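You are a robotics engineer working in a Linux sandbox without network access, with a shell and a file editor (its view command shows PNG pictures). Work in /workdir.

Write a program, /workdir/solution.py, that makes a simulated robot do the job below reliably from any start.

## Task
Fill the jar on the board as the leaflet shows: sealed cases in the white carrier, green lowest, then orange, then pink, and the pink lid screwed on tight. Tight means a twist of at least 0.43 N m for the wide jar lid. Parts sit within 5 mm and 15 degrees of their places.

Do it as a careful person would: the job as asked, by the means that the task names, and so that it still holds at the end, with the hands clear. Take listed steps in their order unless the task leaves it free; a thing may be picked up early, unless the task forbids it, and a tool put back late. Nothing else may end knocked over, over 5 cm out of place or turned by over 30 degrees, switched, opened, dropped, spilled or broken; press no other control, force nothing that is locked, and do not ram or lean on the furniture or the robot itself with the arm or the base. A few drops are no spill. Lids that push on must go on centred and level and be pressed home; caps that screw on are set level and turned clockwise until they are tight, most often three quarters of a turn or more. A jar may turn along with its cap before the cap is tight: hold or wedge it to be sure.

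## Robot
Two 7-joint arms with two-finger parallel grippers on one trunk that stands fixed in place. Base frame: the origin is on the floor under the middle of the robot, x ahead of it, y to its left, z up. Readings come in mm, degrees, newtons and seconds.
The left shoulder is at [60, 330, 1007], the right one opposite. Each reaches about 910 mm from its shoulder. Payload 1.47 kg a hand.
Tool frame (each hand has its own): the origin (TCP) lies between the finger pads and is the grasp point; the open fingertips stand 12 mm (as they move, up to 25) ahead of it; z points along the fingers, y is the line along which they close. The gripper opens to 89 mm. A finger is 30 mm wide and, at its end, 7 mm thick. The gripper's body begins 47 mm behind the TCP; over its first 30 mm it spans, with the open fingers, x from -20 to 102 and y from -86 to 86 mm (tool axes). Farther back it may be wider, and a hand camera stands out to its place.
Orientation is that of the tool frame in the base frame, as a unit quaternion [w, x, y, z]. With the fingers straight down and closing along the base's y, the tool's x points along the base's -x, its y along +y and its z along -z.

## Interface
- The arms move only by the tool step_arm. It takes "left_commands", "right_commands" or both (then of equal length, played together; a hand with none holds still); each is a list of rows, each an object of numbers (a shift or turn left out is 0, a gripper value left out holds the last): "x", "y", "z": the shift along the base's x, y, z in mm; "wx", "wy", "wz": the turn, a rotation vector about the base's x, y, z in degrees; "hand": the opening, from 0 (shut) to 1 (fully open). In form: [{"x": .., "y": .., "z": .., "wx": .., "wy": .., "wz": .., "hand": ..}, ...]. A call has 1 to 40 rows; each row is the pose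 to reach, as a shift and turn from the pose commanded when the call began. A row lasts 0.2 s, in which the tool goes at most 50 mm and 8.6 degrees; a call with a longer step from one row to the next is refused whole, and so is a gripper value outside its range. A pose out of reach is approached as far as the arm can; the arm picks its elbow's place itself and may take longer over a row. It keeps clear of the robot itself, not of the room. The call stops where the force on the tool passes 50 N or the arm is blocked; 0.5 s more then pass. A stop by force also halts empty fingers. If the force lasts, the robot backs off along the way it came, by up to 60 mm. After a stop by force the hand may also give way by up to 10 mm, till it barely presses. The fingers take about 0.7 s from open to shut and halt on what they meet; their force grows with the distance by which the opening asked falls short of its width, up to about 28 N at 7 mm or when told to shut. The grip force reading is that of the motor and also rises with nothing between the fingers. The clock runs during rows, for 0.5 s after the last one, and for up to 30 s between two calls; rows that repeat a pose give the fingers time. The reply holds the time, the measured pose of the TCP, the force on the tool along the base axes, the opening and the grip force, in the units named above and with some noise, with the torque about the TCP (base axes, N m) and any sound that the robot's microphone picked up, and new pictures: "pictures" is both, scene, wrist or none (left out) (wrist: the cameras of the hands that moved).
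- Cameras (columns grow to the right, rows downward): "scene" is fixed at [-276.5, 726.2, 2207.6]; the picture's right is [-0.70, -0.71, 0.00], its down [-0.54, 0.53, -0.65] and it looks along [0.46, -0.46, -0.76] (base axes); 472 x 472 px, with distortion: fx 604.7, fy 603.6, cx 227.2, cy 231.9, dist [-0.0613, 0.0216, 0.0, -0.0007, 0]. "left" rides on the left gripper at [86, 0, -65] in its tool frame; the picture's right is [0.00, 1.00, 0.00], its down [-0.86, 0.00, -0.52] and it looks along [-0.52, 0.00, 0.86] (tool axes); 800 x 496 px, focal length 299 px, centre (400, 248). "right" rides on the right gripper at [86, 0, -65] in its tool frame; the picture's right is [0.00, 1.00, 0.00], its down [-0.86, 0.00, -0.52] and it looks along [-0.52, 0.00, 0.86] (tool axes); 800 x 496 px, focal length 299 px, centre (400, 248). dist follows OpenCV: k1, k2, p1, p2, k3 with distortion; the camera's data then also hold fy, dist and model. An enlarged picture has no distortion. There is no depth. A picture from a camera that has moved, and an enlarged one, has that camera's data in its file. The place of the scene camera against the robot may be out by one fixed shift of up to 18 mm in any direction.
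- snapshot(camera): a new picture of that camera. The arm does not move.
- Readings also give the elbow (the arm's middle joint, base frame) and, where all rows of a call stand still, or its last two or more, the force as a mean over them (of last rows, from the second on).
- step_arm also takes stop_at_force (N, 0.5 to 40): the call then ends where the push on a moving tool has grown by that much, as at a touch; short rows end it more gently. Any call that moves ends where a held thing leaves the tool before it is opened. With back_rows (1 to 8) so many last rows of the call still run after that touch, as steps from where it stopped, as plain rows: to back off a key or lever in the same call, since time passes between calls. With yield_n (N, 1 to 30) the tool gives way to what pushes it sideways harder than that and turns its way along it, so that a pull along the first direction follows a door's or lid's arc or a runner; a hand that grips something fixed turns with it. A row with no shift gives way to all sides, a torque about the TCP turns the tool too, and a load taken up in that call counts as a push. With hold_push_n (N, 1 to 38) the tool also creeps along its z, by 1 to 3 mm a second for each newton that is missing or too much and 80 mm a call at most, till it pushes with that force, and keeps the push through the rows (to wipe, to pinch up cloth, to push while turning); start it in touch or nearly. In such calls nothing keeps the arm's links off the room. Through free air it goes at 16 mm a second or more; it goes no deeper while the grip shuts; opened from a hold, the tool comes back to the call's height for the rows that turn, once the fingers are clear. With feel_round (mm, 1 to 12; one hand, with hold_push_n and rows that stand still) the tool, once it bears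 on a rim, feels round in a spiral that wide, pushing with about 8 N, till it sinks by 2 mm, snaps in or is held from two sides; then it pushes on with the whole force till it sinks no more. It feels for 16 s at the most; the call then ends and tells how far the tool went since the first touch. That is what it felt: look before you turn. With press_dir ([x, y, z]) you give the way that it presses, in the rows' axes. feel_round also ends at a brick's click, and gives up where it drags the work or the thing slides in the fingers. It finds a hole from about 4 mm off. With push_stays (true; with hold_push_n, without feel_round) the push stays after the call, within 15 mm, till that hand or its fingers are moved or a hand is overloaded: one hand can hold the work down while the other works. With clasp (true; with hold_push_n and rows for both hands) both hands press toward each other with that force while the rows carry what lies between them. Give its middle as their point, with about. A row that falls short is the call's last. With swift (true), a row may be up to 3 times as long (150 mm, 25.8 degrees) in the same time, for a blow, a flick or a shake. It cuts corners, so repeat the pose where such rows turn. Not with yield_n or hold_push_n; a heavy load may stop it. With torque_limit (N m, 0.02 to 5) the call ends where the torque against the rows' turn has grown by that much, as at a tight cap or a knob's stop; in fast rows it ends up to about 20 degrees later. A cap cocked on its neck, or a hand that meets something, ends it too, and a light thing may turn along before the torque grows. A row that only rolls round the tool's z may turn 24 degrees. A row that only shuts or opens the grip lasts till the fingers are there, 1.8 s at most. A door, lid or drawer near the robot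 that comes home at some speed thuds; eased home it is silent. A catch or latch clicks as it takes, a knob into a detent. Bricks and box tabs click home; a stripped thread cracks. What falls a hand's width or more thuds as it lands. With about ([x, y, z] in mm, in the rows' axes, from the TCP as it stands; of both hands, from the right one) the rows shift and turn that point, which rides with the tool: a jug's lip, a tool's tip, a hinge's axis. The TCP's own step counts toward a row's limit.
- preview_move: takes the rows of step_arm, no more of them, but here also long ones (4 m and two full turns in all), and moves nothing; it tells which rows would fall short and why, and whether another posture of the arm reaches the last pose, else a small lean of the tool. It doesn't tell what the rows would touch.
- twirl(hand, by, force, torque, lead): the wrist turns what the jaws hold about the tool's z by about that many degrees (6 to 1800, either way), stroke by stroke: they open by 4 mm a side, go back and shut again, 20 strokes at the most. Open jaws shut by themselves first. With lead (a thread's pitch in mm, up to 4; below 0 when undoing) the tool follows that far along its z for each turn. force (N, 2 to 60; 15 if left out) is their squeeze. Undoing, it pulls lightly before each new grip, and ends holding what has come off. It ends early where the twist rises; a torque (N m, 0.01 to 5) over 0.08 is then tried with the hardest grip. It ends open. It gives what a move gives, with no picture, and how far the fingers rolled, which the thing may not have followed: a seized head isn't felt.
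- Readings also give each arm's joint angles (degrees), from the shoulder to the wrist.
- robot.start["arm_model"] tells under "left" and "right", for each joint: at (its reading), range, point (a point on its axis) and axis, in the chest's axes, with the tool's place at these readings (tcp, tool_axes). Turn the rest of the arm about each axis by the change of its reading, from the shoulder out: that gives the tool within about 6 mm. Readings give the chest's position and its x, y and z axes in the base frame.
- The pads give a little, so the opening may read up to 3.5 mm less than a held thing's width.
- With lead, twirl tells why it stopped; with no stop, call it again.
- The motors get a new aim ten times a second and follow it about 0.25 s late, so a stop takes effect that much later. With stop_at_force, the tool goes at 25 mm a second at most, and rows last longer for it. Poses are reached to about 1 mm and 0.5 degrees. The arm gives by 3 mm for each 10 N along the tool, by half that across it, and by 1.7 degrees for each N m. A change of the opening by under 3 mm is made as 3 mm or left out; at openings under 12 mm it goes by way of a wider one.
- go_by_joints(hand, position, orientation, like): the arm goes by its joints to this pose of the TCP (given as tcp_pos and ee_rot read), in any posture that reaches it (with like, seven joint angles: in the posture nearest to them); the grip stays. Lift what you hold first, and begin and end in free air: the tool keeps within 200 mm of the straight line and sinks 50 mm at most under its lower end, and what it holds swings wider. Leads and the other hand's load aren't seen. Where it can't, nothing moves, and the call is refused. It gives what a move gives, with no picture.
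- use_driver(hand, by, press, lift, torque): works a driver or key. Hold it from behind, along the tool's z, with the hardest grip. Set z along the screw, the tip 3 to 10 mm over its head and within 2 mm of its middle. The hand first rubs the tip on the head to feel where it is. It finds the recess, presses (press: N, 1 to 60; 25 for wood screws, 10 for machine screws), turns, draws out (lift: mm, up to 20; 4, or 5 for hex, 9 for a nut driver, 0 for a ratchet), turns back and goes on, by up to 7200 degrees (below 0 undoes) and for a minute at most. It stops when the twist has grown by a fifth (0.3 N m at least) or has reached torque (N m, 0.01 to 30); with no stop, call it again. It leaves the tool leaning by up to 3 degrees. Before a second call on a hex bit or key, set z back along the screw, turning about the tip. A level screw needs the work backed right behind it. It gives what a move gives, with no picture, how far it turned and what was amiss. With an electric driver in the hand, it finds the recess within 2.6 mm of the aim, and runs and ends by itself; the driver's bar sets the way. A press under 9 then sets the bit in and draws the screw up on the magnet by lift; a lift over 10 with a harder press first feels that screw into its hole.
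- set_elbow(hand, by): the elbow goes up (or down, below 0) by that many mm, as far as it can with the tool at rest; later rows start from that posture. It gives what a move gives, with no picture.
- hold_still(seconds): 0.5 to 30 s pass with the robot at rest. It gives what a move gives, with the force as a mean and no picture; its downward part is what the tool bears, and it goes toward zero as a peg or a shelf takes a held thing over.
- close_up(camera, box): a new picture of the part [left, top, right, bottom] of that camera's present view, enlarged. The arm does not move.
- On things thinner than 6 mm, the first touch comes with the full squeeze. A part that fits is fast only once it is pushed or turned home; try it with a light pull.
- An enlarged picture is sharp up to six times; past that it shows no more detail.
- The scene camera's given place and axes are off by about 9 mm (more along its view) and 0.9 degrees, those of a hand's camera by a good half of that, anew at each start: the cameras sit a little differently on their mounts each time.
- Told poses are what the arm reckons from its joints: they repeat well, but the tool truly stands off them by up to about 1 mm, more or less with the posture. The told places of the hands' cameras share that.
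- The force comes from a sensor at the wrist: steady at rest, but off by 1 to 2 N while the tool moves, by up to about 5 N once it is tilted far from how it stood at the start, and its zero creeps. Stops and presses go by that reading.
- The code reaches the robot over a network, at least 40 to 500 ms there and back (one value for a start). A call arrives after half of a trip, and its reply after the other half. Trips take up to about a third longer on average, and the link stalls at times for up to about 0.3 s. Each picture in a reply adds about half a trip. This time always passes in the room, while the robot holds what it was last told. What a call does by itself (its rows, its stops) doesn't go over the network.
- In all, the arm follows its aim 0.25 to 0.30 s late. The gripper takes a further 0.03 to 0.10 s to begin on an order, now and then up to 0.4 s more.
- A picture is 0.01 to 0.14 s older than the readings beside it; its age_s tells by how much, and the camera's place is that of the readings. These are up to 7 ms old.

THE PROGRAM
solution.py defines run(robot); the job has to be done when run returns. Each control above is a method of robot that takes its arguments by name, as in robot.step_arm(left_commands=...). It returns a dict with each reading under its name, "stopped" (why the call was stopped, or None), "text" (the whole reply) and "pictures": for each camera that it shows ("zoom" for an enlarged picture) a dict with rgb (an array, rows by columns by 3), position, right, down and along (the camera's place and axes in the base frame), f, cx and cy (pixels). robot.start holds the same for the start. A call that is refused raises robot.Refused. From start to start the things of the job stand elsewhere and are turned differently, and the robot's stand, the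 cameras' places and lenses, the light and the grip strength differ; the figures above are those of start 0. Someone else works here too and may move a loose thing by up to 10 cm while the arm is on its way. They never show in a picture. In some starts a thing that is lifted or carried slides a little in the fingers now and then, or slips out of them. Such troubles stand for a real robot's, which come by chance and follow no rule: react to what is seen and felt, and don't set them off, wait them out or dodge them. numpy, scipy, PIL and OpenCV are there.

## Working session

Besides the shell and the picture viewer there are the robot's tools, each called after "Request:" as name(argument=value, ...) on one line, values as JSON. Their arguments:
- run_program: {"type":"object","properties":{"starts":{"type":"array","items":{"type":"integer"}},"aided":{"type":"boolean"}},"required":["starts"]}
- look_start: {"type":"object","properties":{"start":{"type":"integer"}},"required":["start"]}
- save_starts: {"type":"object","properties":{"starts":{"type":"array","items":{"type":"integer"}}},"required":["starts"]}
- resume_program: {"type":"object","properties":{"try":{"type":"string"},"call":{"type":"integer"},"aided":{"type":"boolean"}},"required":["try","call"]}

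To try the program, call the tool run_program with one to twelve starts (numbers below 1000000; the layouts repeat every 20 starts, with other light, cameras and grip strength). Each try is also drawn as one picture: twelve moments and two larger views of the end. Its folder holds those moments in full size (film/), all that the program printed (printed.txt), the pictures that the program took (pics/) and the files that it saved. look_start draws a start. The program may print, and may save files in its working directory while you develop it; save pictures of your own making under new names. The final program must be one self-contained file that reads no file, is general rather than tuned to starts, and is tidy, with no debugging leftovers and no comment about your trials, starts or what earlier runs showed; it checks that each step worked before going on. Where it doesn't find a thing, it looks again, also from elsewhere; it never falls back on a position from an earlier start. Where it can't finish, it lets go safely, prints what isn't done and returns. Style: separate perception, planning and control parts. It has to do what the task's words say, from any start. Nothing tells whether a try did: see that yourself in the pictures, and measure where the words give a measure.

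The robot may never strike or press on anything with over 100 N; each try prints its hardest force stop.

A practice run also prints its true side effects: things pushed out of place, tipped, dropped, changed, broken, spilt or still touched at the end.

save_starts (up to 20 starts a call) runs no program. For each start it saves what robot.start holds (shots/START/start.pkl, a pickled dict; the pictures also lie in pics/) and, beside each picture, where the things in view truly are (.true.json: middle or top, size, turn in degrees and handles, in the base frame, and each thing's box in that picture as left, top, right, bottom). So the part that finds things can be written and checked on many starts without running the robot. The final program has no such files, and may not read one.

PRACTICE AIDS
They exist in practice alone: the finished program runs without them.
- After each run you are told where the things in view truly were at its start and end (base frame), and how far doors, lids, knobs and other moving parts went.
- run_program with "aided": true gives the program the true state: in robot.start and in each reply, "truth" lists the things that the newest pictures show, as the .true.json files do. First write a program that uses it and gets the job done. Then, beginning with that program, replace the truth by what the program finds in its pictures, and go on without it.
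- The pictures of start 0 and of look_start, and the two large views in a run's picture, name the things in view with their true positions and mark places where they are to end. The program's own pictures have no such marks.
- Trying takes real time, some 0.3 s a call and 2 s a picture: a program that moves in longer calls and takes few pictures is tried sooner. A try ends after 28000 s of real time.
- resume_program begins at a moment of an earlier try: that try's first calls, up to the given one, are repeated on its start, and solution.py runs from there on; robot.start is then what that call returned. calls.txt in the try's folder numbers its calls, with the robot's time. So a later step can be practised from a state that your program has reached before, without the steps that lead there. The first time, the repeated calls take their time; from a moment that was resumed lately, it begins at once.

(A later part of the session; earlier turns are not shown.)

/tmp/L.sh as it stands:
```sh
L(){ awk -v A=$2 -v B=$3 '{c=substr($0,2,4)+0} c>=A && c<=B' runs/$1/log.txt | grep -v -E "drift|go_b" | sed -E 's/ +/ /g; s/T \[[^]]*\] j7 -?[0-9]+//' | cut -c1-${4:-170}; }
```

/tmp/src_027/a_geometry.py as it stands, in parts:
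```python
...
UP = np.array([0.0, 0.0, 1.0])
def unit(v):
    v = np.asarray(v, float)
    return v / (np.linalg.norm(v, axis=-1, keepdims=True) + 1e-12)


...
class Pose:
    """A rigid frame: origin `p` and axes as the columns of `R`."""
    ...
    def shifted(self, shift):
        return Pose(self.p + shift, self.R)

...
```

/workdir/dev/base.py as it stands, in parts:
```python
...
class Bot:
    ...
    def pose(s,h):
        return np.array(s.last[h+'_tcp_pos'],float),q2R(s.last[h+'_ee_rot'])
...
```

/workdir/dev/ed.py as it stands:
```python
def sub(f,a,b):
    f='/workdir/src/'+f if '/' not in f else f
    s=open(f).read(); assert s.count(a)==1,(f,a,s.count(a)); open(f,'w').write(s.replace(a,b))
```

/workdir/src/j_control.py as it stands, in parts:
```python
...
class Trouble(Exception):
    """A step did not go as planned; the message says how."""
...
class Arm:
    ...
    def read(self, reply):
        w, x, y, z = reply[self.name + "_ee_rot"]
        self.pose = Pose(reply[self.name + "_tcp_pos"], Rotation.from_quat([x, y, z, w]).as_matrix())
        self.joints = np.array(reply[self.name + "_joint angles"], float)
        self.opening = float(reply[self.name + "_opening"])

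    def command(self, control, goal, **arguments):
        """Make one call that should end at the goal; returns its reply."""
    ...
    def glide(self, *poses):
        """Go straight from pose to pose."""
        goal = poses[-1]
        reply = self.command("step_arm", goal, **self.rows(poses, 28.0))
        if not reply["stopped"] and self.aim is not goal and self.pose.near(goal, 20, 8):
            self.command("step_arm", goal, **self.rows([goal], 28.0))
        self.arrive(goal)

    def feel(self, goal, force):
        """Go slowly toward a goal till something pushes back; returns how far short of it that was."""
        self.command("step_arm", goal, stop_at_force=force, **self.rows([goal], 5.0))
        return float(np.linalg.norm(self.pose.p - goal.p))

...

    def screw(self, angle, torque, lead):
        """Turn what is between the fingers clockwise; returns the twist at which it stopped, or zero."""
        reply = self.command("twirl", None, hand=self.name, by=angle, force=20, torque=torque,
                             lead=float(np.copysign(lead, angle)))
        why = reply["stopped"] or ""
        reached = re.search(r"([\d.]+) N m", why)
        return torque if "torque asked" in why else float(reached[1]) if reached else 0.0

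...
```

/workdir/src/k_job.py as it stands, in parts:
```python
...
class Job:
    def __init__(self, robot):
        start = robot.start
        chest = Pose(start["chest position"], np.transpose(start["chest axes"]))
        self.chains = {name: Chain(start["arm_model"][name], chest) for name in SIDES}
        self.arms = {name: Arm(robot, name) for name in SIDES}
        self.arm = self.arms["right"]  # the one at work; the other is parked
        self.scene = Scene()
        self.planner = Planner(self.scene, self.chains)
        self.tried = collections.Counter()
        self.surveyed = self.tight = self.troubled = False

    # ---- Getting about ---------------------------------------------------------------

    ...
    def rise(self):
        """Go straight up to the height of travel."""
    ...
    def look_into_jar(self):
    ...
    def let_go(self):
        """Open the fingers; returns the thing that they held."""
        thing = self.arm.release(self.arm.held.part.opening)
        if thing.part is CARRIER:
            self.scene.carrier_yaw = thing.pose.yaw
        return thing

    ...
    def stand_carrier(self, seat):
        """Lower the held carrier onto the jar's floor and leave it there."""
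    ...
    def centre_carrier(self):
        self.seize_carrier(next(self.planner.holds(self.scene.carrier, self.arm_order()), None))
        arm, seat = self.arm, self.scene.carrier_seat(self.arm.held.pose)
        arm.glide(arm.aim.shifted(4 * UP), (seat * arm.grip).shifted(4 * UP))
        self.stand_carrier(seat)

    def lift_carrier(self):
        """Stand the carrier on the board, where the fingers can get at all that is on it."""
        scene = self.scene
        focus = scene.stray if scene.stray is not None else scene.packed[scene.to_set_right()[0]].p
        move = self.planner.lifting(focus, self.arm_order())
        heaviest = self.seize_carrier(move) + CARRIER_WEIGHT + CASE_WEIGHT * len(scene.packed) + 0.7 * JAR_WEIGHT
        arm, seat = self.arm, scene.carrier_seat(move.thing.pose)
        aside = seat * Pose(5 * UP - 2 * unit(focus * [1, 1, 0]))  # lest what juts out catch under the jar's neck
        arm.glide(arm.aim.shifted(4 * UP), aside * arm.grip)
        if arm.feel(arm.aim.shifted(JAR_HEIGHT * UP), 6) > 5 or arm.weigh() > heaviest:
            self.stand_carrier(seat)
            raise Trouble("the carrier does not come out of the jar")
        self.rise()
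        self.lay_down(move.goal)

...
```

Request:
resume_program(try="028_start645", call=184, aided=true)

```text
start 645: the program ran to its end; ended at 372 s after 5 calls; force stops 0; side effects: none; picture: runs/029_start645/film.png
truly, at the start (base frame, mm): case carrier middle [305.0, 60.0, 805.0], turned -60.0 degrees; sealed case middle [496.0, 310.0, 770.0], turned 92.0 degrees; sealed case middle [476.0, 174.0, 770.0], turned -82.0 degrees; sealed case middle [478.0, -43.0, 770.0], turned -89.0 degrees; sealed case middle [284.0, 215.0, 770.0], turned -141.0 degrees; sealed case middle [414.0, 215.0, 770.0], turned -5.0 degrees; sealed case middle [282.0, -201.0, 770.0], turned 58.0 degrees; sealed case middle [378.0, 339.0, 770.0], turned 78.0 degrees; sealed case middle [318.0, -100.0, 770.0], turned 66.0 degrees; sealed case middle [343.0, 192.0, 770.0], turned 0.0 degrees; wide jar lid middle [419.0, -226.0, 781.0], turned -116.0 degrees; wide jar middle [437.0, 60.0, 810.0], turned -90.0 degrees; jar leaflet middle [620.0, -275.0, 883.0], turned -90.0 degrees; jar lid middle [605.0, 2.0, 859.0], turned -160.0 degrees; jar board middle [377.0, 60.0, 759.0], turned -90.0 degrees; knobbed jar middle [605.0, 2.0, 800.0], turned -160.0 degrees
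truly, at the end (base frame, mm): case carrier middle [437.0, 56.0, 809.0], turned -57.0 degrees; sealed case middle [453.0, 33.0, 778.0], turned 31.0 degrees; sealed case middle [412.0, 50.0, 778.0], turned -89.0 degrees; sealed case middle [454.0, 76.0, 778.0], turned 153.0 degrees; sealed case middle [410.0, 52.0, 796.0], turned -99.0 degrees; sealed case middle [420.0, 89.0, 782.0], turned 59.0 degrees; sealed case middle [451.0, 33.0, 796.0], turned 33.0 degrees; sealed case middle [378.0, 339.0, 770.0], turned 78.0 degrees; sealed case middle [318.0, -100.0, 770.0], turned 66.0 degrees; sealed case middle [343.0, 192.0, 770.0], turned 0.0 degrees; wide jar lid middle [419.0, -226.0, 781.0], turned -116.0 degrees; wide jar middle [437.0, 59.0, 810.0], turned -91.0 degrees; jar lid middle [605.0, 2.0, 859.0], turned -160.0 degrees; jar board middle [377.0, 60.0, 759.0], turned -90.0 degrees; knobbed jar middle [605.0, 2.0, 800.0], turned -160.0 degrees; case lid middle [694.0, 37.0, 784.0], turned to -0.0 degrees (shut 0.0, open 170.0)
truly, parts that move: case lid turns from 0 (shut) to 170 (open) degrees: -0 at the start, -0 to -0 on the way, -0 at the end; case lid turns from 0 (shut) to 170 (open) degrees: -0 at the start, -0 to -0 on the way, -0 at the end; case lid turns from 0 (shut) to 170 (open) degrees: -0 at the start, -0 to -0 on the way, -0 at the end
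still [438.4, 59.7, 872.7] [-0.6, -0.1, -0.5] None 0]]
head pan, tilt: [4.6, 60.3]
    [('case carrier', [438.0, 60.0, 819.0], -60.0, 0), ('wide jar lid', [419.0, -226.0, 781.0], -116.0, 10), ('wide jar', [437.0, 61.0, 815.0], -91.0, 5), ('jar board', [377.0, 60.0, 759.0], -90.0, 0), ('jar lid', [605.0, 2.0, 859.0], -160.0, 0), ('knobbed jar', [605.0, 2.0, 800.0], -160.0, 0)]
feel [438.3, 54.8, 866.7] [-0.5, 0.4, 0.0] stopped in row 40 (left hand): it sank and bears again, or is held from two sides; the commanded pose is now the measured one 0]]
head pan, tilt: [4.6, 60.3]
stopped in row 40 (left hand): it sank and bears again, or is held from two sides; the commanded pose is now the measured one
    [('case carrier', [438.0, 59.0, 814.0], -60.0, 5), ('wide jar lid', [419.0, -226.0, 781.0], -116.0, 10), ('wide jar', [437.0, 61.0, 815.0], -91.0, 5), ('jar board', [377.0, 60.0, 759.0], -90.0, 0), ('jar lid', [605.0, 2.0, 859.0], -160.0, 0), ('knobbed jar', [605.0, 2.0, 800.0], -160.0, 0)]
feel2 [436.9, 55.2, 861.0] [-0.3, 0.3, 0.4] stopped in row 40 (left hand): it sank and bears again, or is held from two sides; the commanded pose is now the measured one 0]]
head pan, tilt: [4.6, 60.3]
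stopped in row 40 (left hand): it sank and bears again, or is held from two sides; the commanded pose is now the measured one
    [('case carrier', [436.0, 56.0, 810.0], -58.0, 1), ('wide jar lid', [419.0, -226.0, 781.0], -116.0, 10), ('wide jar', [437.0, 59.0, 810.0], -91.0, 0), ('jar board', [377.0, 60.0, 759.0], -90.0, 0), ('jar lid', [605.0, 2.0, 859.0], -160.0, 0), ('knobbed jar', [605.0, 2.0, 800.0], -160.0, 0)]
open [436.9, 55.2, 860.9] [-0.5, 0.1, -0.3] None 0]]
head pan, tilt: [4.6, 60.3]
    [('case carrier', [437.0, 56.0, 809.0], -57.0, 0), ('wide jar lid', [419.0, -226.0, 781.0], -116.0, 10), ('wide jar', [437.0, 59.0, 810.0], -91.0, 0), ('jar board', [377.0, 60.0, 759.0], -90.0, 0), ('jar lid', [605.0, 2.0, 859.0], -160.0, 0), ('knobbed jar', [605.0, 2.0, 800.0], -160.0, 0)]
up [436.1, 54.9, 951.3] [-0.4, -0.2, -0.4] None 0.0, 1.0]]
head pan, tilt: [4.6, 60.3]
    [('case carrier', [437.0, 56.0, 809.0], -57.0, 0), ('wide jar lid', [419.0, -226.0, 781.0], -116.0, 10), ('wide jar', [437.0, 59.0, 810.0], -91.0, 0), ('jar lid', [605.0, 2.0, 859.0], -160.0, 0), ('jar board', [377.0, 60.0, 759.0], -90.0, 0), ('knobbed jar', [605.0, 2.0, 800.0], -160.0, 0)]
calls 0 robot s 0.0 real s 77
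```

```bash
cd /workdir; cat > /tmp/e.py <<'E'
exec(open('/workdir/dev/ed.py').read())
sub('j_control.py','''    def screw(self''','''    def settle(self):
        """Press along the fingers and feel round till what they hold sinks."""
        self.command("step_arm", None, hold_push_n=8, feel_round=8, **{self.name + "_commands": [{}] * 40})

    def screw(self''')
sub('k_job.py','''        arm = self.arm
        if arm.feel((seat * arm.grip).shifted(-1.5 * UP), 4) > 6:
            raise Trouble("the carrier did not go down into the jar")
        self.scene.carrier = self.let_go()
        self.rise()
        self.look_into_jar()
''','''        if self.arm.feel((seat * self.arm.grip).shifted(-1.5 * UP), 4) > 6:
            raise Trouble("the carrier did not go down into the jar")
        self.leave_carrier()

    def put_carrier_back(self, seat):
        """Lower the held carrier again; if the jar came along with it, feel the jar back in between its chocks."""
        arm, tool = self.arm, seat * self.arm.grip
        arm.feel(tool.shifted(-1.5 * UP), 4)
        for _ in range(4):
            if arm.pose.p[2] > tool.p[2] + 2.5:
                arm.settle()
        self.leave_carrier()

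    def leave_carrier(self):
        self.scene.carrier = self.let_go()
        self.rise()
        self.look_into_jar()
''')
sub('k_job.py','''        aside = seat * Pose(5 * UP - 2 * unit(focus * [1, 1, 0]))  # lest what juts out catch under the jar's neck
        arm.glide(arm.aim.shifted(4 * UP), aside * arm.grip)
''','''        aside = (1.5 + 0.8 * self.tried["lift_carrier"]) * unit(focus * [-1, -1, 0])  # lest a case catch under the neck
        arm.glide(arm.aim.shifted(4 * UP), seat * Pose(aside + 5 * UP) * arm.grip)
''')
sub('k_job.py','''            self.stand_carrier(seat)
            raise Trouble("the carrier does not come''','''            self.put_carrier_back(seat)
            raise Trouble("the carrier does not come''')
E
python3 /tmp/e.py; ./build.sh; cp -r src /tmp/src_030
```

```text
2437 lines
```

Request:
run_program(starts=[660,661,662,663,664,665,666,667,668,669,670,671])

```text
start 660: the program ran to its end; ended at 919 s after 450 calls; force stops 0; side effects: none; picture: runs/030_start660/film.png
truly, at the start (base frame, mm): case carrier middle [484.0, -2.0, 805.0], turned -87.0 degrees; sealed case middle [603.0, 265.0, 770.0], turned -7.0 degrees; sealed case middle [663.0, 281.0, 770.0], turned 120.0 degrees; sealed case middle [518.0, -104.0, 770.0], turned 33.0 degrees; sealed case middle [705.0, 121.0, 770.0], turned -103.0 degrees; sealed case middle [637.0, 127.0, 770.0], turned -7.0 degrees; sealed case middle [449.0, -244.0, 770.0], turned 116.0 degrees; sealed case middle [575.0, 147.0, 770.0], turned -35.0 degrees; sealed case middle [443.0, -156.0, 770.0], turned -166.0 degrees; sealed case middle [460.0, 271.0, 770.0], turned 12.0 degrees; wide jar lid middle [627.0, -230.0, 782.0], turned 69.0 degrees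; jar board middle [577.0, 10.0, 759.0], turned -90.0 degrees; wide jar middle [637.0, 10.0, 810.0], turned -90.0 degrees; spare zip bag middle [777.0, 653.0, 751.0]
truly, at the end (base frame, mm): case carrier middle [638.0, 12.0, 809.0], turned -178.0 degrees; sealed case middle [611.0, 12.0, 778.0], turned -91.0 degrees; sealed case middle [651.0, -12.0, 778.0], turned 34.0 degrees; sealed case middle [611.0, 14.0, 796.0], turned -87.0 degrees; sealed case middle [652.0, -10.0, 813.0], turned 32.0 degrees; wide jar lid middle [637.0, 10.0, 867.0], turned -161.0 degrees
truly, parts that move: case lid turns from 0 (shut) to 170 (open) degrees: -0 at the start, -0 to -0 on the way, -0 at the end; case lid turns from 0 (shut) to 170 (open) degrees: -0 at the start, -0 to -0 on the way, -0 at the end; case lid turns from 0 (shut) to 170 (open) degrees: -0 at the start, -0 to -0 on the way, -0 at the end; case lid turns from 0 (shut) to 170 (open) degrees: -0 at the start, -0 to -0 on the way, -0 at the end
[97] Trouble: the carrier does not come out of the jar.
[198] Trouble: the orange case slipped out of the fingers.
[227] Trouble: the orange case is not seen in its bay.
[450] Done: the jar is filled and its lid is tight.
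calls 450 robot s 919.1 real s 2084

start 661: the program ran to its end; ended at 583 s after 284 calls; force stops 0; side effects: none; picture: runs/030_start661/film.png
truly, at the start (base frame, mm): case carrier middle [455.0, -40.0, 805.0], turned -60.0 degrees; sealed case middle [536.0, 83.0, 770.0], turned -18.0 degrees; sealed case middle [678.0, 139.0, 764.0], turned 89.0 degrees; sealed case middle [484.0, -239.0, 770.0], turned -163.0 degrees; sealed case middle [603.0, 219.0, 770.0], turned -123.0 degrees; sealed case middle [445.0, 198.0, 770.0], turned -145.0 degrees; sealed case middle [384.0, -243.0, 767.0], turned -71.0 degrees; sealed case middle [509.0, 191.0, 770.0], turned 110.0 degrees; sealed case middle [472.0, -169.0, 770.0], turned -30.0 degrees; sealed case middle [650.0, 57.0, 770.0], turned 81.0 degrees; wide jar lid middle [585.0, -225.0, 782.0], turned -90.0 degrees; jar board middle [527.0, -40.0, 759.0], turned -90.0 degrees; wide jar middle [587.0, -40.0, 810.0], turned -90.0 degrees; jar lid middle [755.0, -98.0, 859.0], turned -160.0 degrees
truly, at the end (base frame, mm): case carrier middle [587.0, -41.0, 809.0], turned 62.0 degrees; sealed case middle [601.0, -65.0, 778.0], turned 30.0 degrees; sealed case middle [561.0, -42.0, 778.0], turned -88.0 degrees; sealed case middle [600.0, -18.0, 778.0], turned 151.0 degrees; sealed case middle [602.0, -62.0, 796.0], turned 33.0 degrees; sealed case middle [560.0, -42.0, 796.0], turned -86.0 degrees; sealed case middle [599.0, -17.0, 796.0], turned 150.0 degrees; sealed case middle [600.0, -17.0, 813.0], turned 153.0 degrees; sealed case middle [602.0, -65.0, 813.0], turned 33.0 degrees; sealed case middle [559.0, -42.0, 813.0], turned -88.0 degrees; wide jar lid middle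 [587.0, -40.0, 867.0], turned 43.0 degrees
truly, parts that move: case lid turns from 0 (shut) to 170 (open) degrees: -0 at the start, -0 to -0 on the way, -0 at the end; case lid turns from 0 (shut) to 170 (open) degrees: -0 at the start, -0 to -0 on the way, -0 at the end; case lid turns from 0 (shut) to 170 (open) degrees: -0 at the start, -0 to -0 on the way, -0 at the end; case lid turns from 0 (shut) to 170 (open) degrees: -0 at the start, -0 to -0 on the way, -0 at the end
[219] Trouble: the jar is not seen where it was.
[249] Trouble: no carrier was found.
[284] Done: the jar is filled and its lid is tight.
calls 284 robot s 582.4 real s 1423

start 662: the program ran to its end; ended at 565 s after 258 calls; force stops 0; side effects: none; picture: runs/030_start662/film.png
truly, at the start (base frame, mm): case carrier middle [305.0, -40.0, 805.0], turned -60.0 degrees; sealed case middle [483.0, 63.0, 770.0], turned -178.0 degrees; sealed case middle [413.0, 238.0, 770.0], turned 17.0 degrees; sealed case middle [302.0, -174.0, 770.0], turned -80.0 degrees; sealed case middle [305.0, 120.0, 770.0], turned 88.0 degrees; sealed case middle [404.0, -151.0, 770.0], turned -37.0 degrees; sealed case middle [250.0, -270.0, 770.0], turned 55.0 degrees; sealed case middle [521.0, 141.0, 767.0], turned -69.0 degrees; sealed case middle [390.0, 74.0, 770.0], turned -93.0 degrees; sealed case middle [244.0, 232.0, 770.0], turned -176.0 degrees; wide jar lid middle [407.0, -303.0, 782.0], turned -87.0 degrees; wide jar middle [437.0, -40.0, 810.0], turned -90.0 degrees; case lid middle [553.0, 292.0, 769.0], turned to -0.0 degrees (shut 0.0, open 170.0); jar lid middle [605.0, -98.0, 859.0], turned -160.0 degrees; jar board middle [377.0, -40.0, 759.0], turned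 -90.0 degrees; spare case middle [553.0, 292.0, 759.0], turned -96.0 degrees
truly, at the end (base frame, mm): case carrier middle [437.0, -43.0, 809.0], turned 60.0 degrees; sealed case middle [453.0, -69.0, 778.0], turned 28.0 degrees; sealed case middle [452.0, -18.0, 778.0], turned 147.0 degrees; sealed case middle [452.0, -20.0, 796.0], turned 148.0 degrees; sealed case middle [452.0, -69.0, 813.0], turned 32.0 degrees; wide jar lid middle [437.0, -41.0, 867.0], turned 13.0 degrees
truly, parts that move: case lid turns from 0 (shut) to 170 (open) degrees: -0 at the start, -0 to -0 on the way, -0 at the end; case lid turns from 0 (shut) to 170 (open) degrees: -0 at the start, -0 to -0 on the way, -0 at the end; case lid turns from 0 (shut) to 170 (open) degrees: -0 at the start, -0 to -0 on the way, -0 at the end; case lid turns from 0 (shut) to 170 (open) degrees: -0 at the start, -0 to -0 on the way, -0 at the end
[86] Trouble: the orange case is no longer where it was seen.
[258] Done: the jar is filled and its lid is tight.
calls 258 robot s 565.1 real s 1292

start 663: the program ran to its end; ended at 643 s after 332 calls; force stops 0; side effects: none; picture: runs/030_start663/film.png
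truly, at the start (base frame, mm): case carrier middle [312.0, 87.0, 805.0], turned 89.0 degrees; sealed case middle [501.0, 232.0, 770.0], turned 52.0 degrees; sealed case middle [425.0, 241.0, 770.0], turned -141.0 degrees; sealed case middle [276.0, -55.0, 765.0], turned -79.0 degrees; sealed case middle [413.0, 172.0, 770.0], turned 108.0 degrees; sealed case middle [384.0, -14.0, 770.0], turned -46.0 degrees; sealed case middle [421.0, -88.0, 770.0], turned -178.0 degrees; sealed case middle [478.0, 353.0, 765.0], turned 109.0 degrees; sealed case middle [487.0, -94.0, 770.0], turned 163.0 degrees; sealed case middle [284.0, 194.0, 767.0], turned 125.0 degrees; wide jar lid middle [455.0, -231.0, 780.0], turned 97.0 degrees; wide jar middle [487.0, 60.0, 810.0], turned -90.0 degrees; jar board middle [427.0, 60.0, 759.0], turned -90.0 degrees; jar lid middle [655.0, 2.0, 859.0], turned -160.0 degrees; knobbed jar middle [655.0, 2.0, 800.0], turned -160.0 degrees; case lid middle [603.0, 392.0, 769.0], turned to -0.0 degrees (shut 0.0, open 170.0)
truly, at the end (base frame, mm): case carrier middle [488.0, 58.0, 809.0], turned -59.0 degrees; sealed case middle [500.0, 33.0, 778.0], turned 24.0 degrees; sealed case middle [501.0, 81.0, 778.0], turned 151.0 degrees; sealed case middle [460.0, 56.0, 778.0], turned -91.0 degrees; sealed case middle [503.0, 35.0, 796.0], turned 33.0 degrees; sealed case middle [501.0, 82.0, 796.0], turned 151.0 degrees; sealed case middle [462.0, 57.0, 796.0], turned -90.0 degrees; sealed case middle [502.0, 82.0, 813.0], turned 150.0 degrees; sealed case middle [461.0, 56.0, 813.0], turned -89.0 degrees; sealed case middle [503.0, 34.0, 813.0], turned 32.0 degrees; wide jar lid middle [487.0, 60.0, 867.0], turned -133.0 degrees
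truly, parts that move: case lid turns from 0 (shut) to 170 (open) degrees: -0 at the start, -0 to -0 on the way, -0 at the end; case lid turns from 0 (shut) to 170 (open) degrees: -0 at the start, -0 to -0 on the way, -0 at the end; case lid turns from 0 (shut) to 170 (open) degrees: -0 at the start, -0 to -0 on the way, -0 at the end; case lid turns from 0 (shut) to 170 (open) degrees: -0 at the start, -0 to -0 on the way, -0 at the end
[121] Trouble: the orange case is no longer where it was seen.
[332] Done: the jar is filled and its lid is tight.
calls 332 robot s 642.6 real s 1580

start 664: the program ran to its end; ended at 742 s after 318 calls; force stops 0; side effects: none; picture: runs/030_start664/film.png
truly, at the start (base frame, mm): case carrier middle [355.0, 10.0, 805.0], turned -60.0 degrees; sealed case middle [509.0, 283.0, 770.0], turned -47.0 degrees; sealed case middle [334.0, 245.0, 770.0], turned -110.0 degrees; sealed case middle [283.0, -188.0, 766.0], turned -34.0 degrees; sealed case middle [444.0, 238.0, 770.0], turned -63.0 degrees; sealed case middle [448.0, 155.0, 770.0], turned -158.0 degrees; sealed case middle [305.0, -265.0, 770.0], turned 141.0 degrees; sealed case middle [506.0, 182.0, 770.0], turned -96.0 degrees; sealed case middle [377.0, -243.0, 770.0], turned -113.0 degrees; sealed case middle [309.0, 188.0, 770.0], turned 94.0 degrees; wide jar lid middle [485.0, -175.0, 782.0], turned -90.0 degrees; wide jar middle [487.0, 10.0, 810.0], turned -90.0 degrees; jar board middle [427.0, 10.0, 759.0], turned -90.0 degrees; jar leaflet middle [670.0, -325.0, 883.0], turned -90.0 degrees; jar lid middle [655.0, -48.0, 859.0], turned -160.0 degrees; knobbed jar middle [655.0, -48.0, 800.0], turned -160.0 degrees
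truly, at the end (base frame, mm): case carrier middle [488.0, 9.0, 809.0], turned -60.0 degrees; sealed case middle [461.0, 9.0, 778.0], turned -88.0 degrees; sealed case middle [500.0, 34.0, 778.0], turned 150.0 degrees; sealed case middle [503.0, -13.0, 778.0], turned 35.0 degrees; sealed case middle [501.0, -13.0, 796.0], turned 33.0 degrees; sealed case middle [460.0, 8.0, 796.0], turned -90.0 degrees; sealed case middle [502.0, 35.0, 796.0], turned 149.0 degrees; sealed case middle [506.0, 182.0, 770.0], turned -96.0 degrees; sealed case middle [461.0, 10.0, 813.0], turned -90.0 degrees; sealed case middle [502.0, -14.0, 813.0], turned 30.0 degrees; wide jar lid middle [485.0, -175.0, 782.0], turned -90.0 degrees
truly, parts that move: case lid turns from 0 (shut) to 170 (open) degrees: -0 at the start, -0 to -0 on the way, -0 at the end; case lid turns from 0 (shut) to 170 (open) degrees: -0 at the start, -0 to -0 on the way, -0 at the end; case lid turns from 0 (shut) to 170 (open) degrees: -0 at the start, -0 to -0 on the way, -0 at the end; case lid turns from 0 (shut) to 170 (open) degrees: -0 at the start, -0 to -0 on the way, -0 at the end
[35] Trouble: the green case is no longer where it was seen.
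[170] Trouble: no green case was found.
[303] Trouble: the right arm has no free way.
[306] Trouble: the right arm has no free way.
[307] Trouble: the right arm has no free way.
[308] Trouble: the right arm has no free way.
[309] Trouble: the right arm has no free way.
[310] Trouble: the right arm has no free way.
[311] Trouble: the right arm has no free way.
[312] Trouble: the right arm has no free way.
[313] Trouble: the right arm has no free way.
[314] Trouble: the right arm has no free way.
[315] Trouble: the right arm has no free way.
[316] Trouble: the right arm has no free way.
[318] Not done: 1 pink case(s) not packed; the lid is not screwed on tight.
calls 318 robot s 741.4 real s 1701

start 665: the program ran to its end; ended at 528 s after 285 calls; force stops 0; side effects: none; picture: runs/030_start665/film.png
truly, at the start (base frame, mm): case carrier middle [305.0, 60.0, 805.0], turned -60.0 degrees; sealed case middle [496.0, 310.0, 770.0], turned 92.0 degrees; sealed case middle [476.0, 174.0, 770.0], turned -82.0 degrees; sealed case middle [478.0, -43.0, 770.0], turned -89.0 degrees; sealed case middle [284.0, 215.0, 770.0], turned -141.0 degrees; sealed case middle [414.0, 215.0, 770.0], turned -5.0 degrees; sealed case middle [282.0, -201.0, 770.0], turned 58.0 degrees; sealed case middle [378.0, 339.0, 770.0], turned 78.0 degrees; sealed case middle [318.0, -100.0, 770.0], turned 66.0 degrees; sealed case middle [343.0, 192.0, 770.0], turned 0.0 degrees; wide jar lid middle [419.0, -226.0, 781.0], turned -116.0 degrees; jar leaflet middle [620.0, -275.0, 883.0], turned -90.0 degrees; wide jar middle [437.0, 60.0, 810.0], turned -90.0 degrees; jar lid middle [605.0, 2.0, 859.0], turned -160.0 degrees; jar board middle [377.0, 60.0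, 759.0], turned -90.0 degrees; knobbed jar middle [605.0, 2.0, 800.0], turned -160.0 degrees
truly, at the end (base frame, mm): case carrier middle [437.0, 59.0, 809.0], turned -179.0 degrees; sealed case middle [410.0, 59.0, 778.0], turned -88.0 degrees; sealed case middle [452.0, 35.0, 778.0], turned 32.0 degrees; sealed case middle [452.0, 36.0, 796.0], turned 29.0 degrees; sealed case middle [407.0, 59.0, 796.0], turned -85.0 degrees; wide jar lid middle [437.0, 60.0, 867.0], turned 15.0 degrees
truly, parts that move: case lid turns from 0 (shut) to 170 (open) degrees: -0 at the start, -0 to -0 on the way, -0 at the end; case lid turns from 0 (shut) to 170 (open) degrees: -0 at the start, -0 to -0 on the way, -0 at the end; case lid turns from 0 (shut) to 170 (open) degrees: -0 at the start, -0 to -0 on the way, -0 at the end; case lid turns from 0 (shut) to 170 (open) degrees: -0 at the start, -0 to -0 on the way, -0 at the end
[285] Done: the jar is filled and its lid is tight.
calls 285 robot s 527.9 real s 1242

start 666: the program ran to its end; ended at 509 s after 280 calls; force stops 0; side effects: none; picture: runs/030_start666/film.png
truly, at the start (base frame, mm): case carrier middle [355.0, 10.0, 805.0], turned -60.0 degrees; sealed case middle [499.0, 302.0, 765.0], turned -90.0 degrees; sealed case middle [523.0, 110.0, 770.0], turned 36.0 degrees; sealed case middle [304.0, -170.0, 770.0], turned 15.0 degrees; sealed case middle [295.0, -115.0, 770.0], turned -175.0 degrees; sealed case middle [315.0, 192.0, 770.0], turned 104.0 degrees; sealed case middle [361.0, -266.0, 770.0], turned -4.0 degrees; sealed case middle [551.0, 261.0, 770.0], turned 1.0 degrees; sealed case middle [352.0, -100.0, 770.0], turned -98.0 degrees; sealed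 case middle [466.0, 109.0, 770.0], turned 176.0 degrees; wide jar lid middle [476.0, -195.0, 782.0], turned 82.0 degrees; wide jar middle [487.0, 10.0, 810.0], turned -90.0 degrees; jar leaflet middle [670.0, -325.0, 883.0], turned -90.0 degrees; jar board middle [427.0, 10.0, 759.0], turned -90.0 degrees; jar lid middle [655.0, -48.0, 859.0], turned -160.0 degrees; knobbed jar middle [655.0, -48.0, 800.0], turned -160.0 degrees
truly, at the end (base frame, mm): case carrier middle [488.0, 9.0, 809.0], turned -60.0 degrees; sealed case middle [501.0, 33.0, 778.0], turned 149.0 degrees; sealed case middle [500.0, -15.0, 778.0], turned 32.0 degrees; sealed case middle [462.0, 11.0, 778.0], turned -86.0 degrees; sealed case middle [503.0, 32.0, 796.0], turned 150.0 degrees; sealed case middle [461.0, 9.0, 796.0], turned -90.0 degrees; sealed case middle [503.0, -16.0, 796.0], turned 29.0 degrees; sealed case middle [503.0, 33.0, 813.0], turned 152.0 degrees; sealed case middle [502.0, -15.0, 813.0], turned 30.0 degrees; sealed case middle [462.0, 8.0, 813.0], turned -90.0 degrees; wide jar lid middle [487.0, 10.0, 867.0], turned 152.0 degrees
truly, parts that move: case lid turns from 0 (shut) to 170 (open) degrees: -0 at the start, -0 to -0 on the way, -0 at the end; case lid turns from 0 (shut) to 170 (open) degrees: -0 at the start, -0 to -0 on the way, -0 at the end; case lid turns from 0 (shut) to 170 (open) degrees: -0 at the start, -0 to -0 on the way, -0 at the end; case lid turns from 0 (shut) to 170 (open) degrees: -0 at the start, -0 to -0 on the way, -0 at the end
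[280] Done: the jar is filled and its lid is tight.
calls 280 robot s 509.1 real s 1292

start 667: the program ran to its end; ended at 607 s after 289 calls; force stops 0; side effects: none; picture: runs/030_start667/film.png
truly, at the start (base frame, mm): case carrier middle [344.0, 89.0, 805.0], turned 83.0 degrees; sealed case middle [576.0, 218.0, 765.0], turned -165.0 degrees; sealed case middle [295.0, 248.0, 770.0], turned -175.0 degrees; sealed case middle [280.0, -133.0, 765.0], turned 176.0 degrees; sealed case middle [283.0, 187.0, 766.0], turned -118.0 degrees; sealed case middle [423.0, 207.0, 770.0], turned 65.0 degrees; sealed case middle [353.0, -206.0, 770.0], turned 9.0 degrees; sealed case middle [433.0, 337.0, 770.0], turned 27.0 degrees; sealed case middle [352.0, -50.0, 770.0], turned -98.0 degrees; sealed case middle [352.0, 295.0, 770.0], turned -113.0 degrees; wide jar lid middle [446.0, -174.0, 782.0], turned -1.0 degrees; wide jar middle [487.0, 60.0, 810.0], turned -90.0 degrees; jar board middle [427.0, 60.0, 759.0], turned -90.0 degrees; case lid middle [603.0, 392.0, 769.0], turned to -0.0 degrees (shut 0.0, open 170.0); spare case middle [603.0, 392.0, 759.0], turned -96.0 degrees; jar lid middle [655.0, 2.0, 859.0], turned -160.0 degrees
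truly, at the end (base frame, mm): case carrier middle [486.0, 58.0, 809.0], turned 61.0 degrees; sealed case middle [500.0, 80.0, 778.0], turned 148.0 degrees; sealed case middle [459.0, 60.0, 778.0], turned -102.0 degrees; sealed case middle [501.0, 82.0, 796.0], turned 156.0 degrees; sealed case middle [459.0, 57.0, 796.0], turned -89.0 degrees; sealed case middle [501.0, 33.0, 813.0], turned 33.0 degrees; sealed case middle [458.0, 57.0, 813.0], turned -88.0 degrees; sealed case middle [500.0, 80.0, 813.0], turned 152.0 degrees; wide jar lid middle [487.0, 60.0, 867.0], turned 69.0 degrees; wide jar middle [487.0, 60.0, 810.0], turned -91.0 degrees; jar board middle [427.0, 60.0, 759.0], turned -90.0 degrees; jar lid middle [655.0, 2.0, 859.0], turned -160.0 degrees; knobbed jar middle [655.0, 2.0, 800.0], turned -160.0 degrees; case lid middle [744.0, 37.0, 784.0], turned to -0.0 degrees (shut 0.0, open 170.0); earplug middle [743.0, 44.0, 775.0], turned -177.0 degrees; earplug middle [744.0, 30.0, 775.0], turned 3.0 degrees
truly, parts that move: case lid turns from 0 (shut) to 170 (open) degrees: -0 at the start, -0 to -0 on the way, -0 at the end; case lid turns from 0 (shut) to 170 (open) degrees: -0 at the start, -0 to -0 on the way, -0 at the end; case lid turns from 0 (shut) to 170 (open) degrees: -0 at the start, -0 to -0 on the way, -0 at the end; case lid turns from 0 (shut) to 170 (open) degrees: -0 at the start, -0 to -0 on the way, -0 at the end
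[87] Trouble: the orange case is no longer where it was seen.
[289] Trouble: the left arm refused a move: it found no way there; nothing moved.
[289] Done: the jar is filled and its lid is tight.
calls 289 robot s 606.4 real s 1397

start 668: the program ran to its end; ended at 758 s after 369 calls; force stops 0; side effects: none; picture: runs/030_start668/film.png
truly, at the start (base frame, mm): case carrier middle [266.0, -9.0, 805.0], turned -5.0 degrees; sealed case middle [229.0, 153.0, 765.0], turned 177.0 degrees; sealed case middle [355.0, 163.0, 770.0], turned 99.0 degrees; sealed case middle [268.0, -136.0, 770.0], turned 77.0 degrees; sealed case middle [330.0, 259.0, 770.0], turned 129.0 degrees; sealed case middle [430.0, 173.0, 770.0], turned -156.0 degrees; sealed case middle [302.0, -230.0, 770.0], turned -93.0 degrees; sealed case middle [457.0, 266.0, 770.0], turned -38.0 degrees; sealed case middle [247.0, -254.0, 770.0], turned 120.0 degrees; sealed case middle [524.0, 201.0, 766.0], turned -42.0 degrees; wide jar lid middle [420.0, -203.0, 782.0], turned -19.0 degrees; wide jar middle [437.0, 10.0, 810.0], turned -90.0 degrees; jar lid middle [605.0, -48.0, 859.0], turned -160.0 degrees; jar board middle [377.0, 10.0, 759.0], turned -90.0 degrees; jar leaflet middle [620.0, -325.0, 883.0], turned -90.0 degrees; knobbed jar middle [605.0, -48.0, 800.0], turned -160.0 degrees
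truly, at the end (base frame, mm): case carrier middle [437.0, 8.0, 809.0], turned 58.0 degrees; sealed case middle [410.0, 9.0, 778.0], turned -92.0 degrees; wide jar lid middle [437.0, 10.0, 867.0], turned 78.0 degrees
truly, parts that move: case lid turns from 0 (shut) to 170 (open) degrees: -0 at the start, -0 to -0 on the way, -0 at the end; case lid turns from 0 (shut) to 170 (open) degrees: -0 at the start, -0 to -0 on the way, -0 at the end; case lid turns from 0 (shut) to 170 (open) degrees: -0 at the start, -0 to -0 on the way, -0 at the end; case lid turns from 0 (shut) to 170 (open) degrees: -0 at the start, -0 to -0 on the way, -0 at the end
[75] Trouble: the green case slipped out of the fingers.
[113] Trouble: no way was found to take the stray green case.
[136] Trouble: the carrier is not seen where it was.
[369] Done: the jar is filled and its lid is tight.
calls 369 robot s 757.8 real s 1744

start 669: the program ran to its end; ended at 537 s after 266 calls; force stops 0; side effects: none; picture: runs/030_start669/film.png
truly, at the start (base frame, mm): case carrier middle [305.0, -40.0, 805.0], turned -60.0 degrees; sealed case middle [366.0, 157.0, 770.0], turned 3.0 degrees; sealed case middle [459.0, 130.0, 770.0], turned -163.0 degrees; sealed case middle [312.0, -183.0, 770.0], turned -91.0 degrees; sealed case middle [524.0, 69.0, 766.0], turned 118.0 degrees; sealed case middle [386.0, 68.0, 770.0], turned 165.0 degrees; sealed case middle [232.0, -268.0, 766.0], turned -18.0 degrees; sealed case middle [490.0, 194.0, 770.0], turned -10.0 degrees; sealed case middle [324.0, -311.0, 770.0], turned 17.0 degrees; sealed case middle [230.0, 209.0, 766.0], turned 46.0 degrees; wide jar lid middle [435.0, -225.0, 782.0], turned -90.0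 degrees; jar leaflet middle [620.0, -375.0, 883.0], turned -90.0 degrees; wide jar middle [437.0, -40.0, 810.0], turned -90.0 degrees; jar lid middle [605.0, -98.0, 859.0], turned -160.0 degrees; jar board middle [377.0, -40.0, 759.0], turned -90.0 degrees; case lid middle [553.0, 292.0, 769.0], turned to -0.0 degrees (shut 0.0, open 170.0)
truly, at the end (base frame, mm): case carrier middle [437.0, -41.0, 809.0], turned 57.0 degrees; sealed case middle [452.0, -18.0, 778.0], turned 146.0 degrees; sealed case middle [410.0, -39.0, 778.0], turned -91.0 degrees; sealed case middle [450.0, -65.0, 778.0], turned 26.0 degrees; sealed case middle [451.0, -19.0, 796.0], turned 152.0 degrees; sealed case middle [449.0, -67.0, 796.0], turned 27.0 degrees; sealed case middle [412.0, -41.0, 796.0], turned -93.0 degrees; sealed case middle [451.0, -66.0, 813.0], turned 28.0 degrees; sealed case middle [454.0, -20.0, 813.0], turned 154.0 degrees; sealed case middle [411.0, -41.0, 813.0], turned -91.0 degrees; wide jar lid middle [437.0, -41.0, 867.0], turned -18.0 degrees
truly, parts that move: case lid turns from 0 (shut) to 170 (open) degrees: -0 at the start, -0 to -0 on the way, -0 at the end; case lid turns from 0 (shut) to 170 (open) degrees: -0 at the start, -0 to -0 on the way, -0 at the end; case lid turns from 0 (shut) to 170 (open) degrees: -0 at the start, -0 to -0 on the way, -0 at the end; case lid turns from 0 (shut) to 170 (open) degrees: -0 at the start, -0 to -0 on the way, -0 at the end
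[35] Trouble: the green case is no longer where it was seen.
[266] Done: the jar is filled and its lid is tight.
calls 266 robot s 536.4 real s 1260

start 670: the program ran to its end; ended at 564 s after 285 calls; force stops 0; side effects: none; picture: runs/030_start670/film.png
truly, at the start (base frame, mm): case carrier middle [344.0, -36.0, 805.0], turned -21.0 degrees; sealed case middle [419.0, 217.0, 770.0], turned -68.0 degrees; sealed case middle [403.0, 150.0, 770.0], turned -146.0 degrees; sealed case middle [310.0, -210.0, 770.0], turned -168.0 degrees; sealed case middle [299.0, 163.0, 770.0], turned 118.0 degrees; sealed case middle [549.0, 197.0, 770.0], turned 90.0 degrees; sealed case middle [319.0, -282.0, 765.0], turned -90.0 degrees; sealed case middle [500.0, 263.0, 770.0], turned -142.0 degrees; sealed case middle [284.0, -147.0, 767.0], turned -44.0 degrees; sealed case middle [556.0, 120.0, 770.0], turned -17.0 degrees; wide jar lid middle [459.0, -233.0, 782.0], turned -170.0 degrees; wide jar middle [487.0, 10.0, 810.0], turned -90.0 degrees; jar board middle [427.0, 10.0, 759.0], turned -90.0 degrees; jar lid middle [655.0, -48.0, 859.0], turned -160.0 degrees; knobbed jar middle [655.0, -48.0, 800.0], turned -160.0 degrees; case lid middle [603.0, 342.0, 769.0], turned to -0.0 degrees (shut 0.0, open 170.0)
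truly, at the end (base frame, mm): case carrier middle [487.0, 7.0, 809.0], turned -61.0 degrees; sealed case middle [459.0, 7.0, 796.0], turned -98.0 degrees; sealed case middle [460.0, 9.0, 813.0], turned -96.0 degrees; wide jar lid middle [487.0, 10.0, 867.0], turned -71.0 degrees
truly, parts that move: case lid turns from 0 (shut) to 170 (open) degrees: -0 at the start, -0 to -0 on the way, -0 at the end; case lid turns from 0 (shut) to 170 (open) degrees: -0 at the start, -0 to -0 on the way, -0 at the end; case lid turns from 0 (shut) to 170 (open) degrees: -0 at the start, -0 to -0 on the way, -0 at the end; case lid turns from 0 (shut) to 170 (open) degrees: -0 at the start, -0 to -0 on the way, -0 at the end
[69] Trouble: the green case is no longer where it was seen.
[112] Trouble: the orange case slipped out of the fingers.
[154] Trouble: the orange case slipped out of the fingers.
[285] Done: the jar is filled and its lid is tight.
calls 285 robot s 563.9 real s 1381

start 671: the program ran to its end; ended at 659 s after 309 calls; force stops 0; side effects: none; picture: runs/030_start671/film.png
truly, at the start (base frame, mm): case carrier middle [556.0, -18.0, 805.0], turned 176.0 degrees; sealed case middle [704.0, 228.0, 770.0], turned 156.0 degrees; sealed case middle [609.0, 230.0, 770.0], turned -113.0 degrees; sealed case middle [512.0, -241.0, 770.0], turned -80.0 degrees; sealed case middle [591.0, 80.0, 770.0], turned 96.0 degrees; sealed case middle [648.0, 102.0, 770.0], turned -104.0 degrees; sealed case middle [493.0, -159.0, 770.0], turned -164.0 degrees; sealed case middle [482.0, 111.0, 766.0], turned 90.0 degrees; sealed case middle [737.0, 66.0, 770.0], turned -82.0 degrees; sealed case middle [713.0, 145.0, 770.0], turned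 -165.0 degrees; wide jar lid middle [676.0, -208.0, 782.0], turned -63.0 degrees; jar board middle [627.0, -40.0, 759.0], turned -90.0 degrees; wide jar middle [687.0, -40.0, 810.0], turned -90.0 degrees
truly, at the end (base frame, mm): case carrier middle [687.0, -40.0, 809.0], turned 61.0 degrees; sealed case middle [702.0, -64.0, 778.0], turned 31.0 degrees; sealed case middle [701.0, -16.0, 778.0], turned 153.0 degrees; sealed case middle [702.0, -15.0, 796.0], turned 153.0 degrees; sealed case middle [703.0, -63.0, 796.0], turned 29.0 degrees; sealed case middle [702.0, -63.0, 813.0], turned 28.0 degrees; sealed case middle [701.0, -17.0, 813.0], turned 149.0 degrees; wide jar lid middle [687.0, -40.0, 867.0], turned 68.0 degrees
truly, parts that move: case lid turns from 0 (shut) to 170 (open) degrees: -0 at the start, -0 to -0 on the way, -0 at the end; case lid turns from 0 (shut) to 170 (open) degrees: -0 at the start, -0 to -0 on the way, -0 at the end; case lid turns from 0 (shut) to 170 (open) degrees: -0 at the start, -0 to -0 on the way, -0 at the end; case lid turns from 0 (shut) to 170 (open) degrees: -0 at the start, -0 to -0 on the way, -0 at the end
[309] Done: the jar is filled and its lid is tight.
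calls 309 robot s 658.9 real s 1497
```

```bash
cd /workdir; . /tmp/L.sh; awk '{c=substr($0,2,4)+0} c>=296 && c<=307' runs/030_start664/log.txt | grep -v drift | sed -E 's/ +/ /g' | cut -c1-220 | head -50; echo ----; L 030_start664 135 172 170 | grep -v " step " | grep -v -E "spot (pink|lid|orange)" | head -60
```

```text
[296 653.9] r step [305.2 188. 925.6] err [-0.3 -0.2 -0. -0. 0.1 -0.1] open 34.8 F [0.0, -0.2, -0.2] T [0.03, 0.0, 0.01] j7 61 
[297 655.7] r go_b [501.2 -11. 926.1] err [-0.1 -0.5 0.5 -0.1 -0.2 0. ] open 34.8 F [0.0, -0.4, 0.0] T [0.06, -0.01, 0.01] j7 96 
[298 655.7] find_held sup 0.79 [ 3. 0. 23.8] yaw -140.8 tilt 179.6
[298 655.7] fit ['carrier'] sup 0.63 [488. 10.5 764.5] yaw 179.5 tilt 0.0 moved [-1.6 0.6 -0. 0. -0. -0.4]
[299 657.6] r step [500.3 -10.4 896.5] err [ 0.2 0.3 -0. -0.2 0. 0.2] open 34.8 F [0.2, -0.1, 0.1] T [0.01, 0.02, 0.02] j7 97 
[300 660.9] r step touch [500. -10.9 837.1] err [-0.1 -0.2 -0.4 -0.2 0. 0.2] open 34.8 F [0.0, -0.5, 0.1] T [0.07, -0.02, 0.01] j7 97 
[301 662.1] r step [500. -10.9 837.3] err [-0.1 -0.2 -0.2 -0.2 0. 0.2] open 38.8 F [-0.1, -0.3, -0.2] T [0.04, -0.03, 0.02] j7 97 
[302 663.9] r step [501.4 -10.3 925.7] err [0.1 0.2 0.1 0. 0.3 0. ] open 38.8 F [0.3, 0.4, -0.5] T [-0.06, 0.04, 0.01] j7 96 
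[303 663.9] fit ['carrier'] sup 0.63 [487.9 10.4 764.7] yaw 179.6 tilt 0.0 moved [-0.1 -0.1 0.2 0. -0. 0.1]
[303 663.9] BAYS 8 p0: 0° -0.9 0.0 z0.0 t1 s0.81 l0.70 | p1: -0° 0.3 0.7 z-0.2 t0 s0.70 l0.55 | o2: -1° 1.5 0.5 z0.2 t0 s0.89 l0.71
[303 663.9] ===== pack_case
[303 663.9] plan case_move 0.7s None
[303 663.9] PRINT Trouble: the right arm has no free way.
[303 663.9] ===== recover
[304 670.1] r go_b [488.4 9.9 973.9] err [ 0. -0.1 0.3 0. -0.3 -0.2] open 38.8 F [-0.1, -0.2, -0.2] T [0.04, -0.03, 0.01] j7 158 
[305 671.3] r step [488.3 9.9 973.8] err [-0.1 -0.1 0.2 0. -0.3 -0. ] open 34.0 F [0.1, -0.2, -0.3] T [0.03, 0.01, 0.01] j7 158 
[306 671.3] find_carrier_in_jar sup 0.60 [0.6 0.2 4.2] yaw 179.4 tilt 0.0
[306 671.3] BAYS 8 p0: -0° -0.5 -0.1 z0.0 t1 s0.82 l0.70 | p1: 1° -0.1 0.4 z0.1 t1 s0.81 l0.69 | o2: -0° 1.2 0.8 z0.4 t1 s0.83 l0.69
[306 671.3] fit_jar sup 0.61 [488.6 10.2 760.5] yaw 0.4 tilt 0.0
[306 671.3] CARRIER [-0.3 0. 0.2] yaw -0.8 tilt 0.0 
[306 671.3] ===== pack_case
[306 671.3] plan case_move 0.7s None
[306 671.3] PRINT Trouble: the right arm has no free way.
[306 671.3] ===== recover
[307 671.3] find_carrier_in_jar sup 0.61 [ 0.3 -0. 4.2] yaw 179.4 tilt 0.0
[307 671.3] BAYS 8 p0: -1° -0.5 -0.2 z0.0 t1 s0.81 l0.70 | p1: 0° -0.0 0.2 z0.3 t0 s0.81 l0.69 | o2: -1° 1.2 0.6 z0.4 t1 s0.84 l0.66
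[307 671.3] fit_jar sup 0.61 [488.6 10.2 760.5] yaw 0.5 tilt 0.0
[307 671.3] CARRIER [-0.3 0. 0.2] yaw -0.6 tilt 0.0 
[307 671.3] ===== pack_case
[307 671.3] plan case_move 0.8s None
[307 671.3] PRINT Trouble: the right arm has no free way.
[307 671.3] ===== recover
----
[136 282.4] fit ['carrier'] sup 0.69 [488.5 10.1 765.7] yaw -58.8 tilt 0.0 moved [ 0.3 0. -0. -0. -0. -0.3]
[136 282.4] BAYS 5 o0: -2° -0.4 1.2 z-0.2 t1 s0.83 l0.70 | o1: 0° -1.6 3.3 z0.1 t0 s0.80 l-0.17 | g2: -1° -0.6 -0.0 z-0.0 t0 s0.78 l0.67
[136 282.4] ===== pack_case
[136 282.4] plan case_move 0.1s ('left', 'orange', '[ 304.5 -263.6 769.6] yaw 49.3 tilt 0.0', 'grip', 0, 'bay', 2, 'goal', '[461. 9.5 796. ] yaw -178.8 tilt 0.0')
[139 289.4] fit ['orange'] sup 0.73 [ 303.4 -264.6 770.1] yaw 50.7 tilt 0.3 moved [-1.2 -0.9 0.5 -0.3 -0. 1.3]
[140 289.4] fit ['orange'] sup 0.85 [ 303.5 -264.3 770.9] yaw 50.9 tilt 0.2 moved [ 0.3 0.4 1.3 -0.1 0.1 0.2]
[140 289.4] plan case_move 0.1s ('left', 'orange', '[ 303.2 -264.7 769.6] yaw 50.9 tilt 0.0', 'grip', 0, 'bay', 2, 'goal', '[461. 9.5 796. ] yaw -178.8 tilt 0.0')
[142 293.6] fit ['orange'] sup 0.87 [ 303.3 -264.9 770. ] yaw 50.8 tilt 0.6 moved [ 0.1 -0.2 0.5 -0.3 0.5 -0.1]
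[148 306.4] find_held sup 0.81 [ 3.9 0. 24.1] yaw 94.3 tilt 179.7
[148 306.4] fit ['carrier'] sup 0.47 [489.2 10.8 765.7] yaw -59.0 tilt 0.0 moved [ 0.7 0.7 -0. -0. -0. -0.2]
[153 314.9] fit ['carrier'] sup 0.51 [489.4 10.9 765.4] yaw -58.8 tilt 0.0 moved [ 0.2 0.1 -0.2 0. -0. 0.2]
[153 314.9] BAYS 4 o0: -2° -0.3 0.5 z0.1 t1 s0.83 l0.71 | o2: -2° 2.1 0.8 z-0.2 t1 s0.71 l-0.07
[153 314.9] ===== pack_case
[160 328.4] measure_mount sup 0.89 [-2.3 -2.8 3.8] yaw -0.0 tilt 0.2
[170 350.8] PRINT Trouble: no green case was found.
[170 350.8] ===== recover
```

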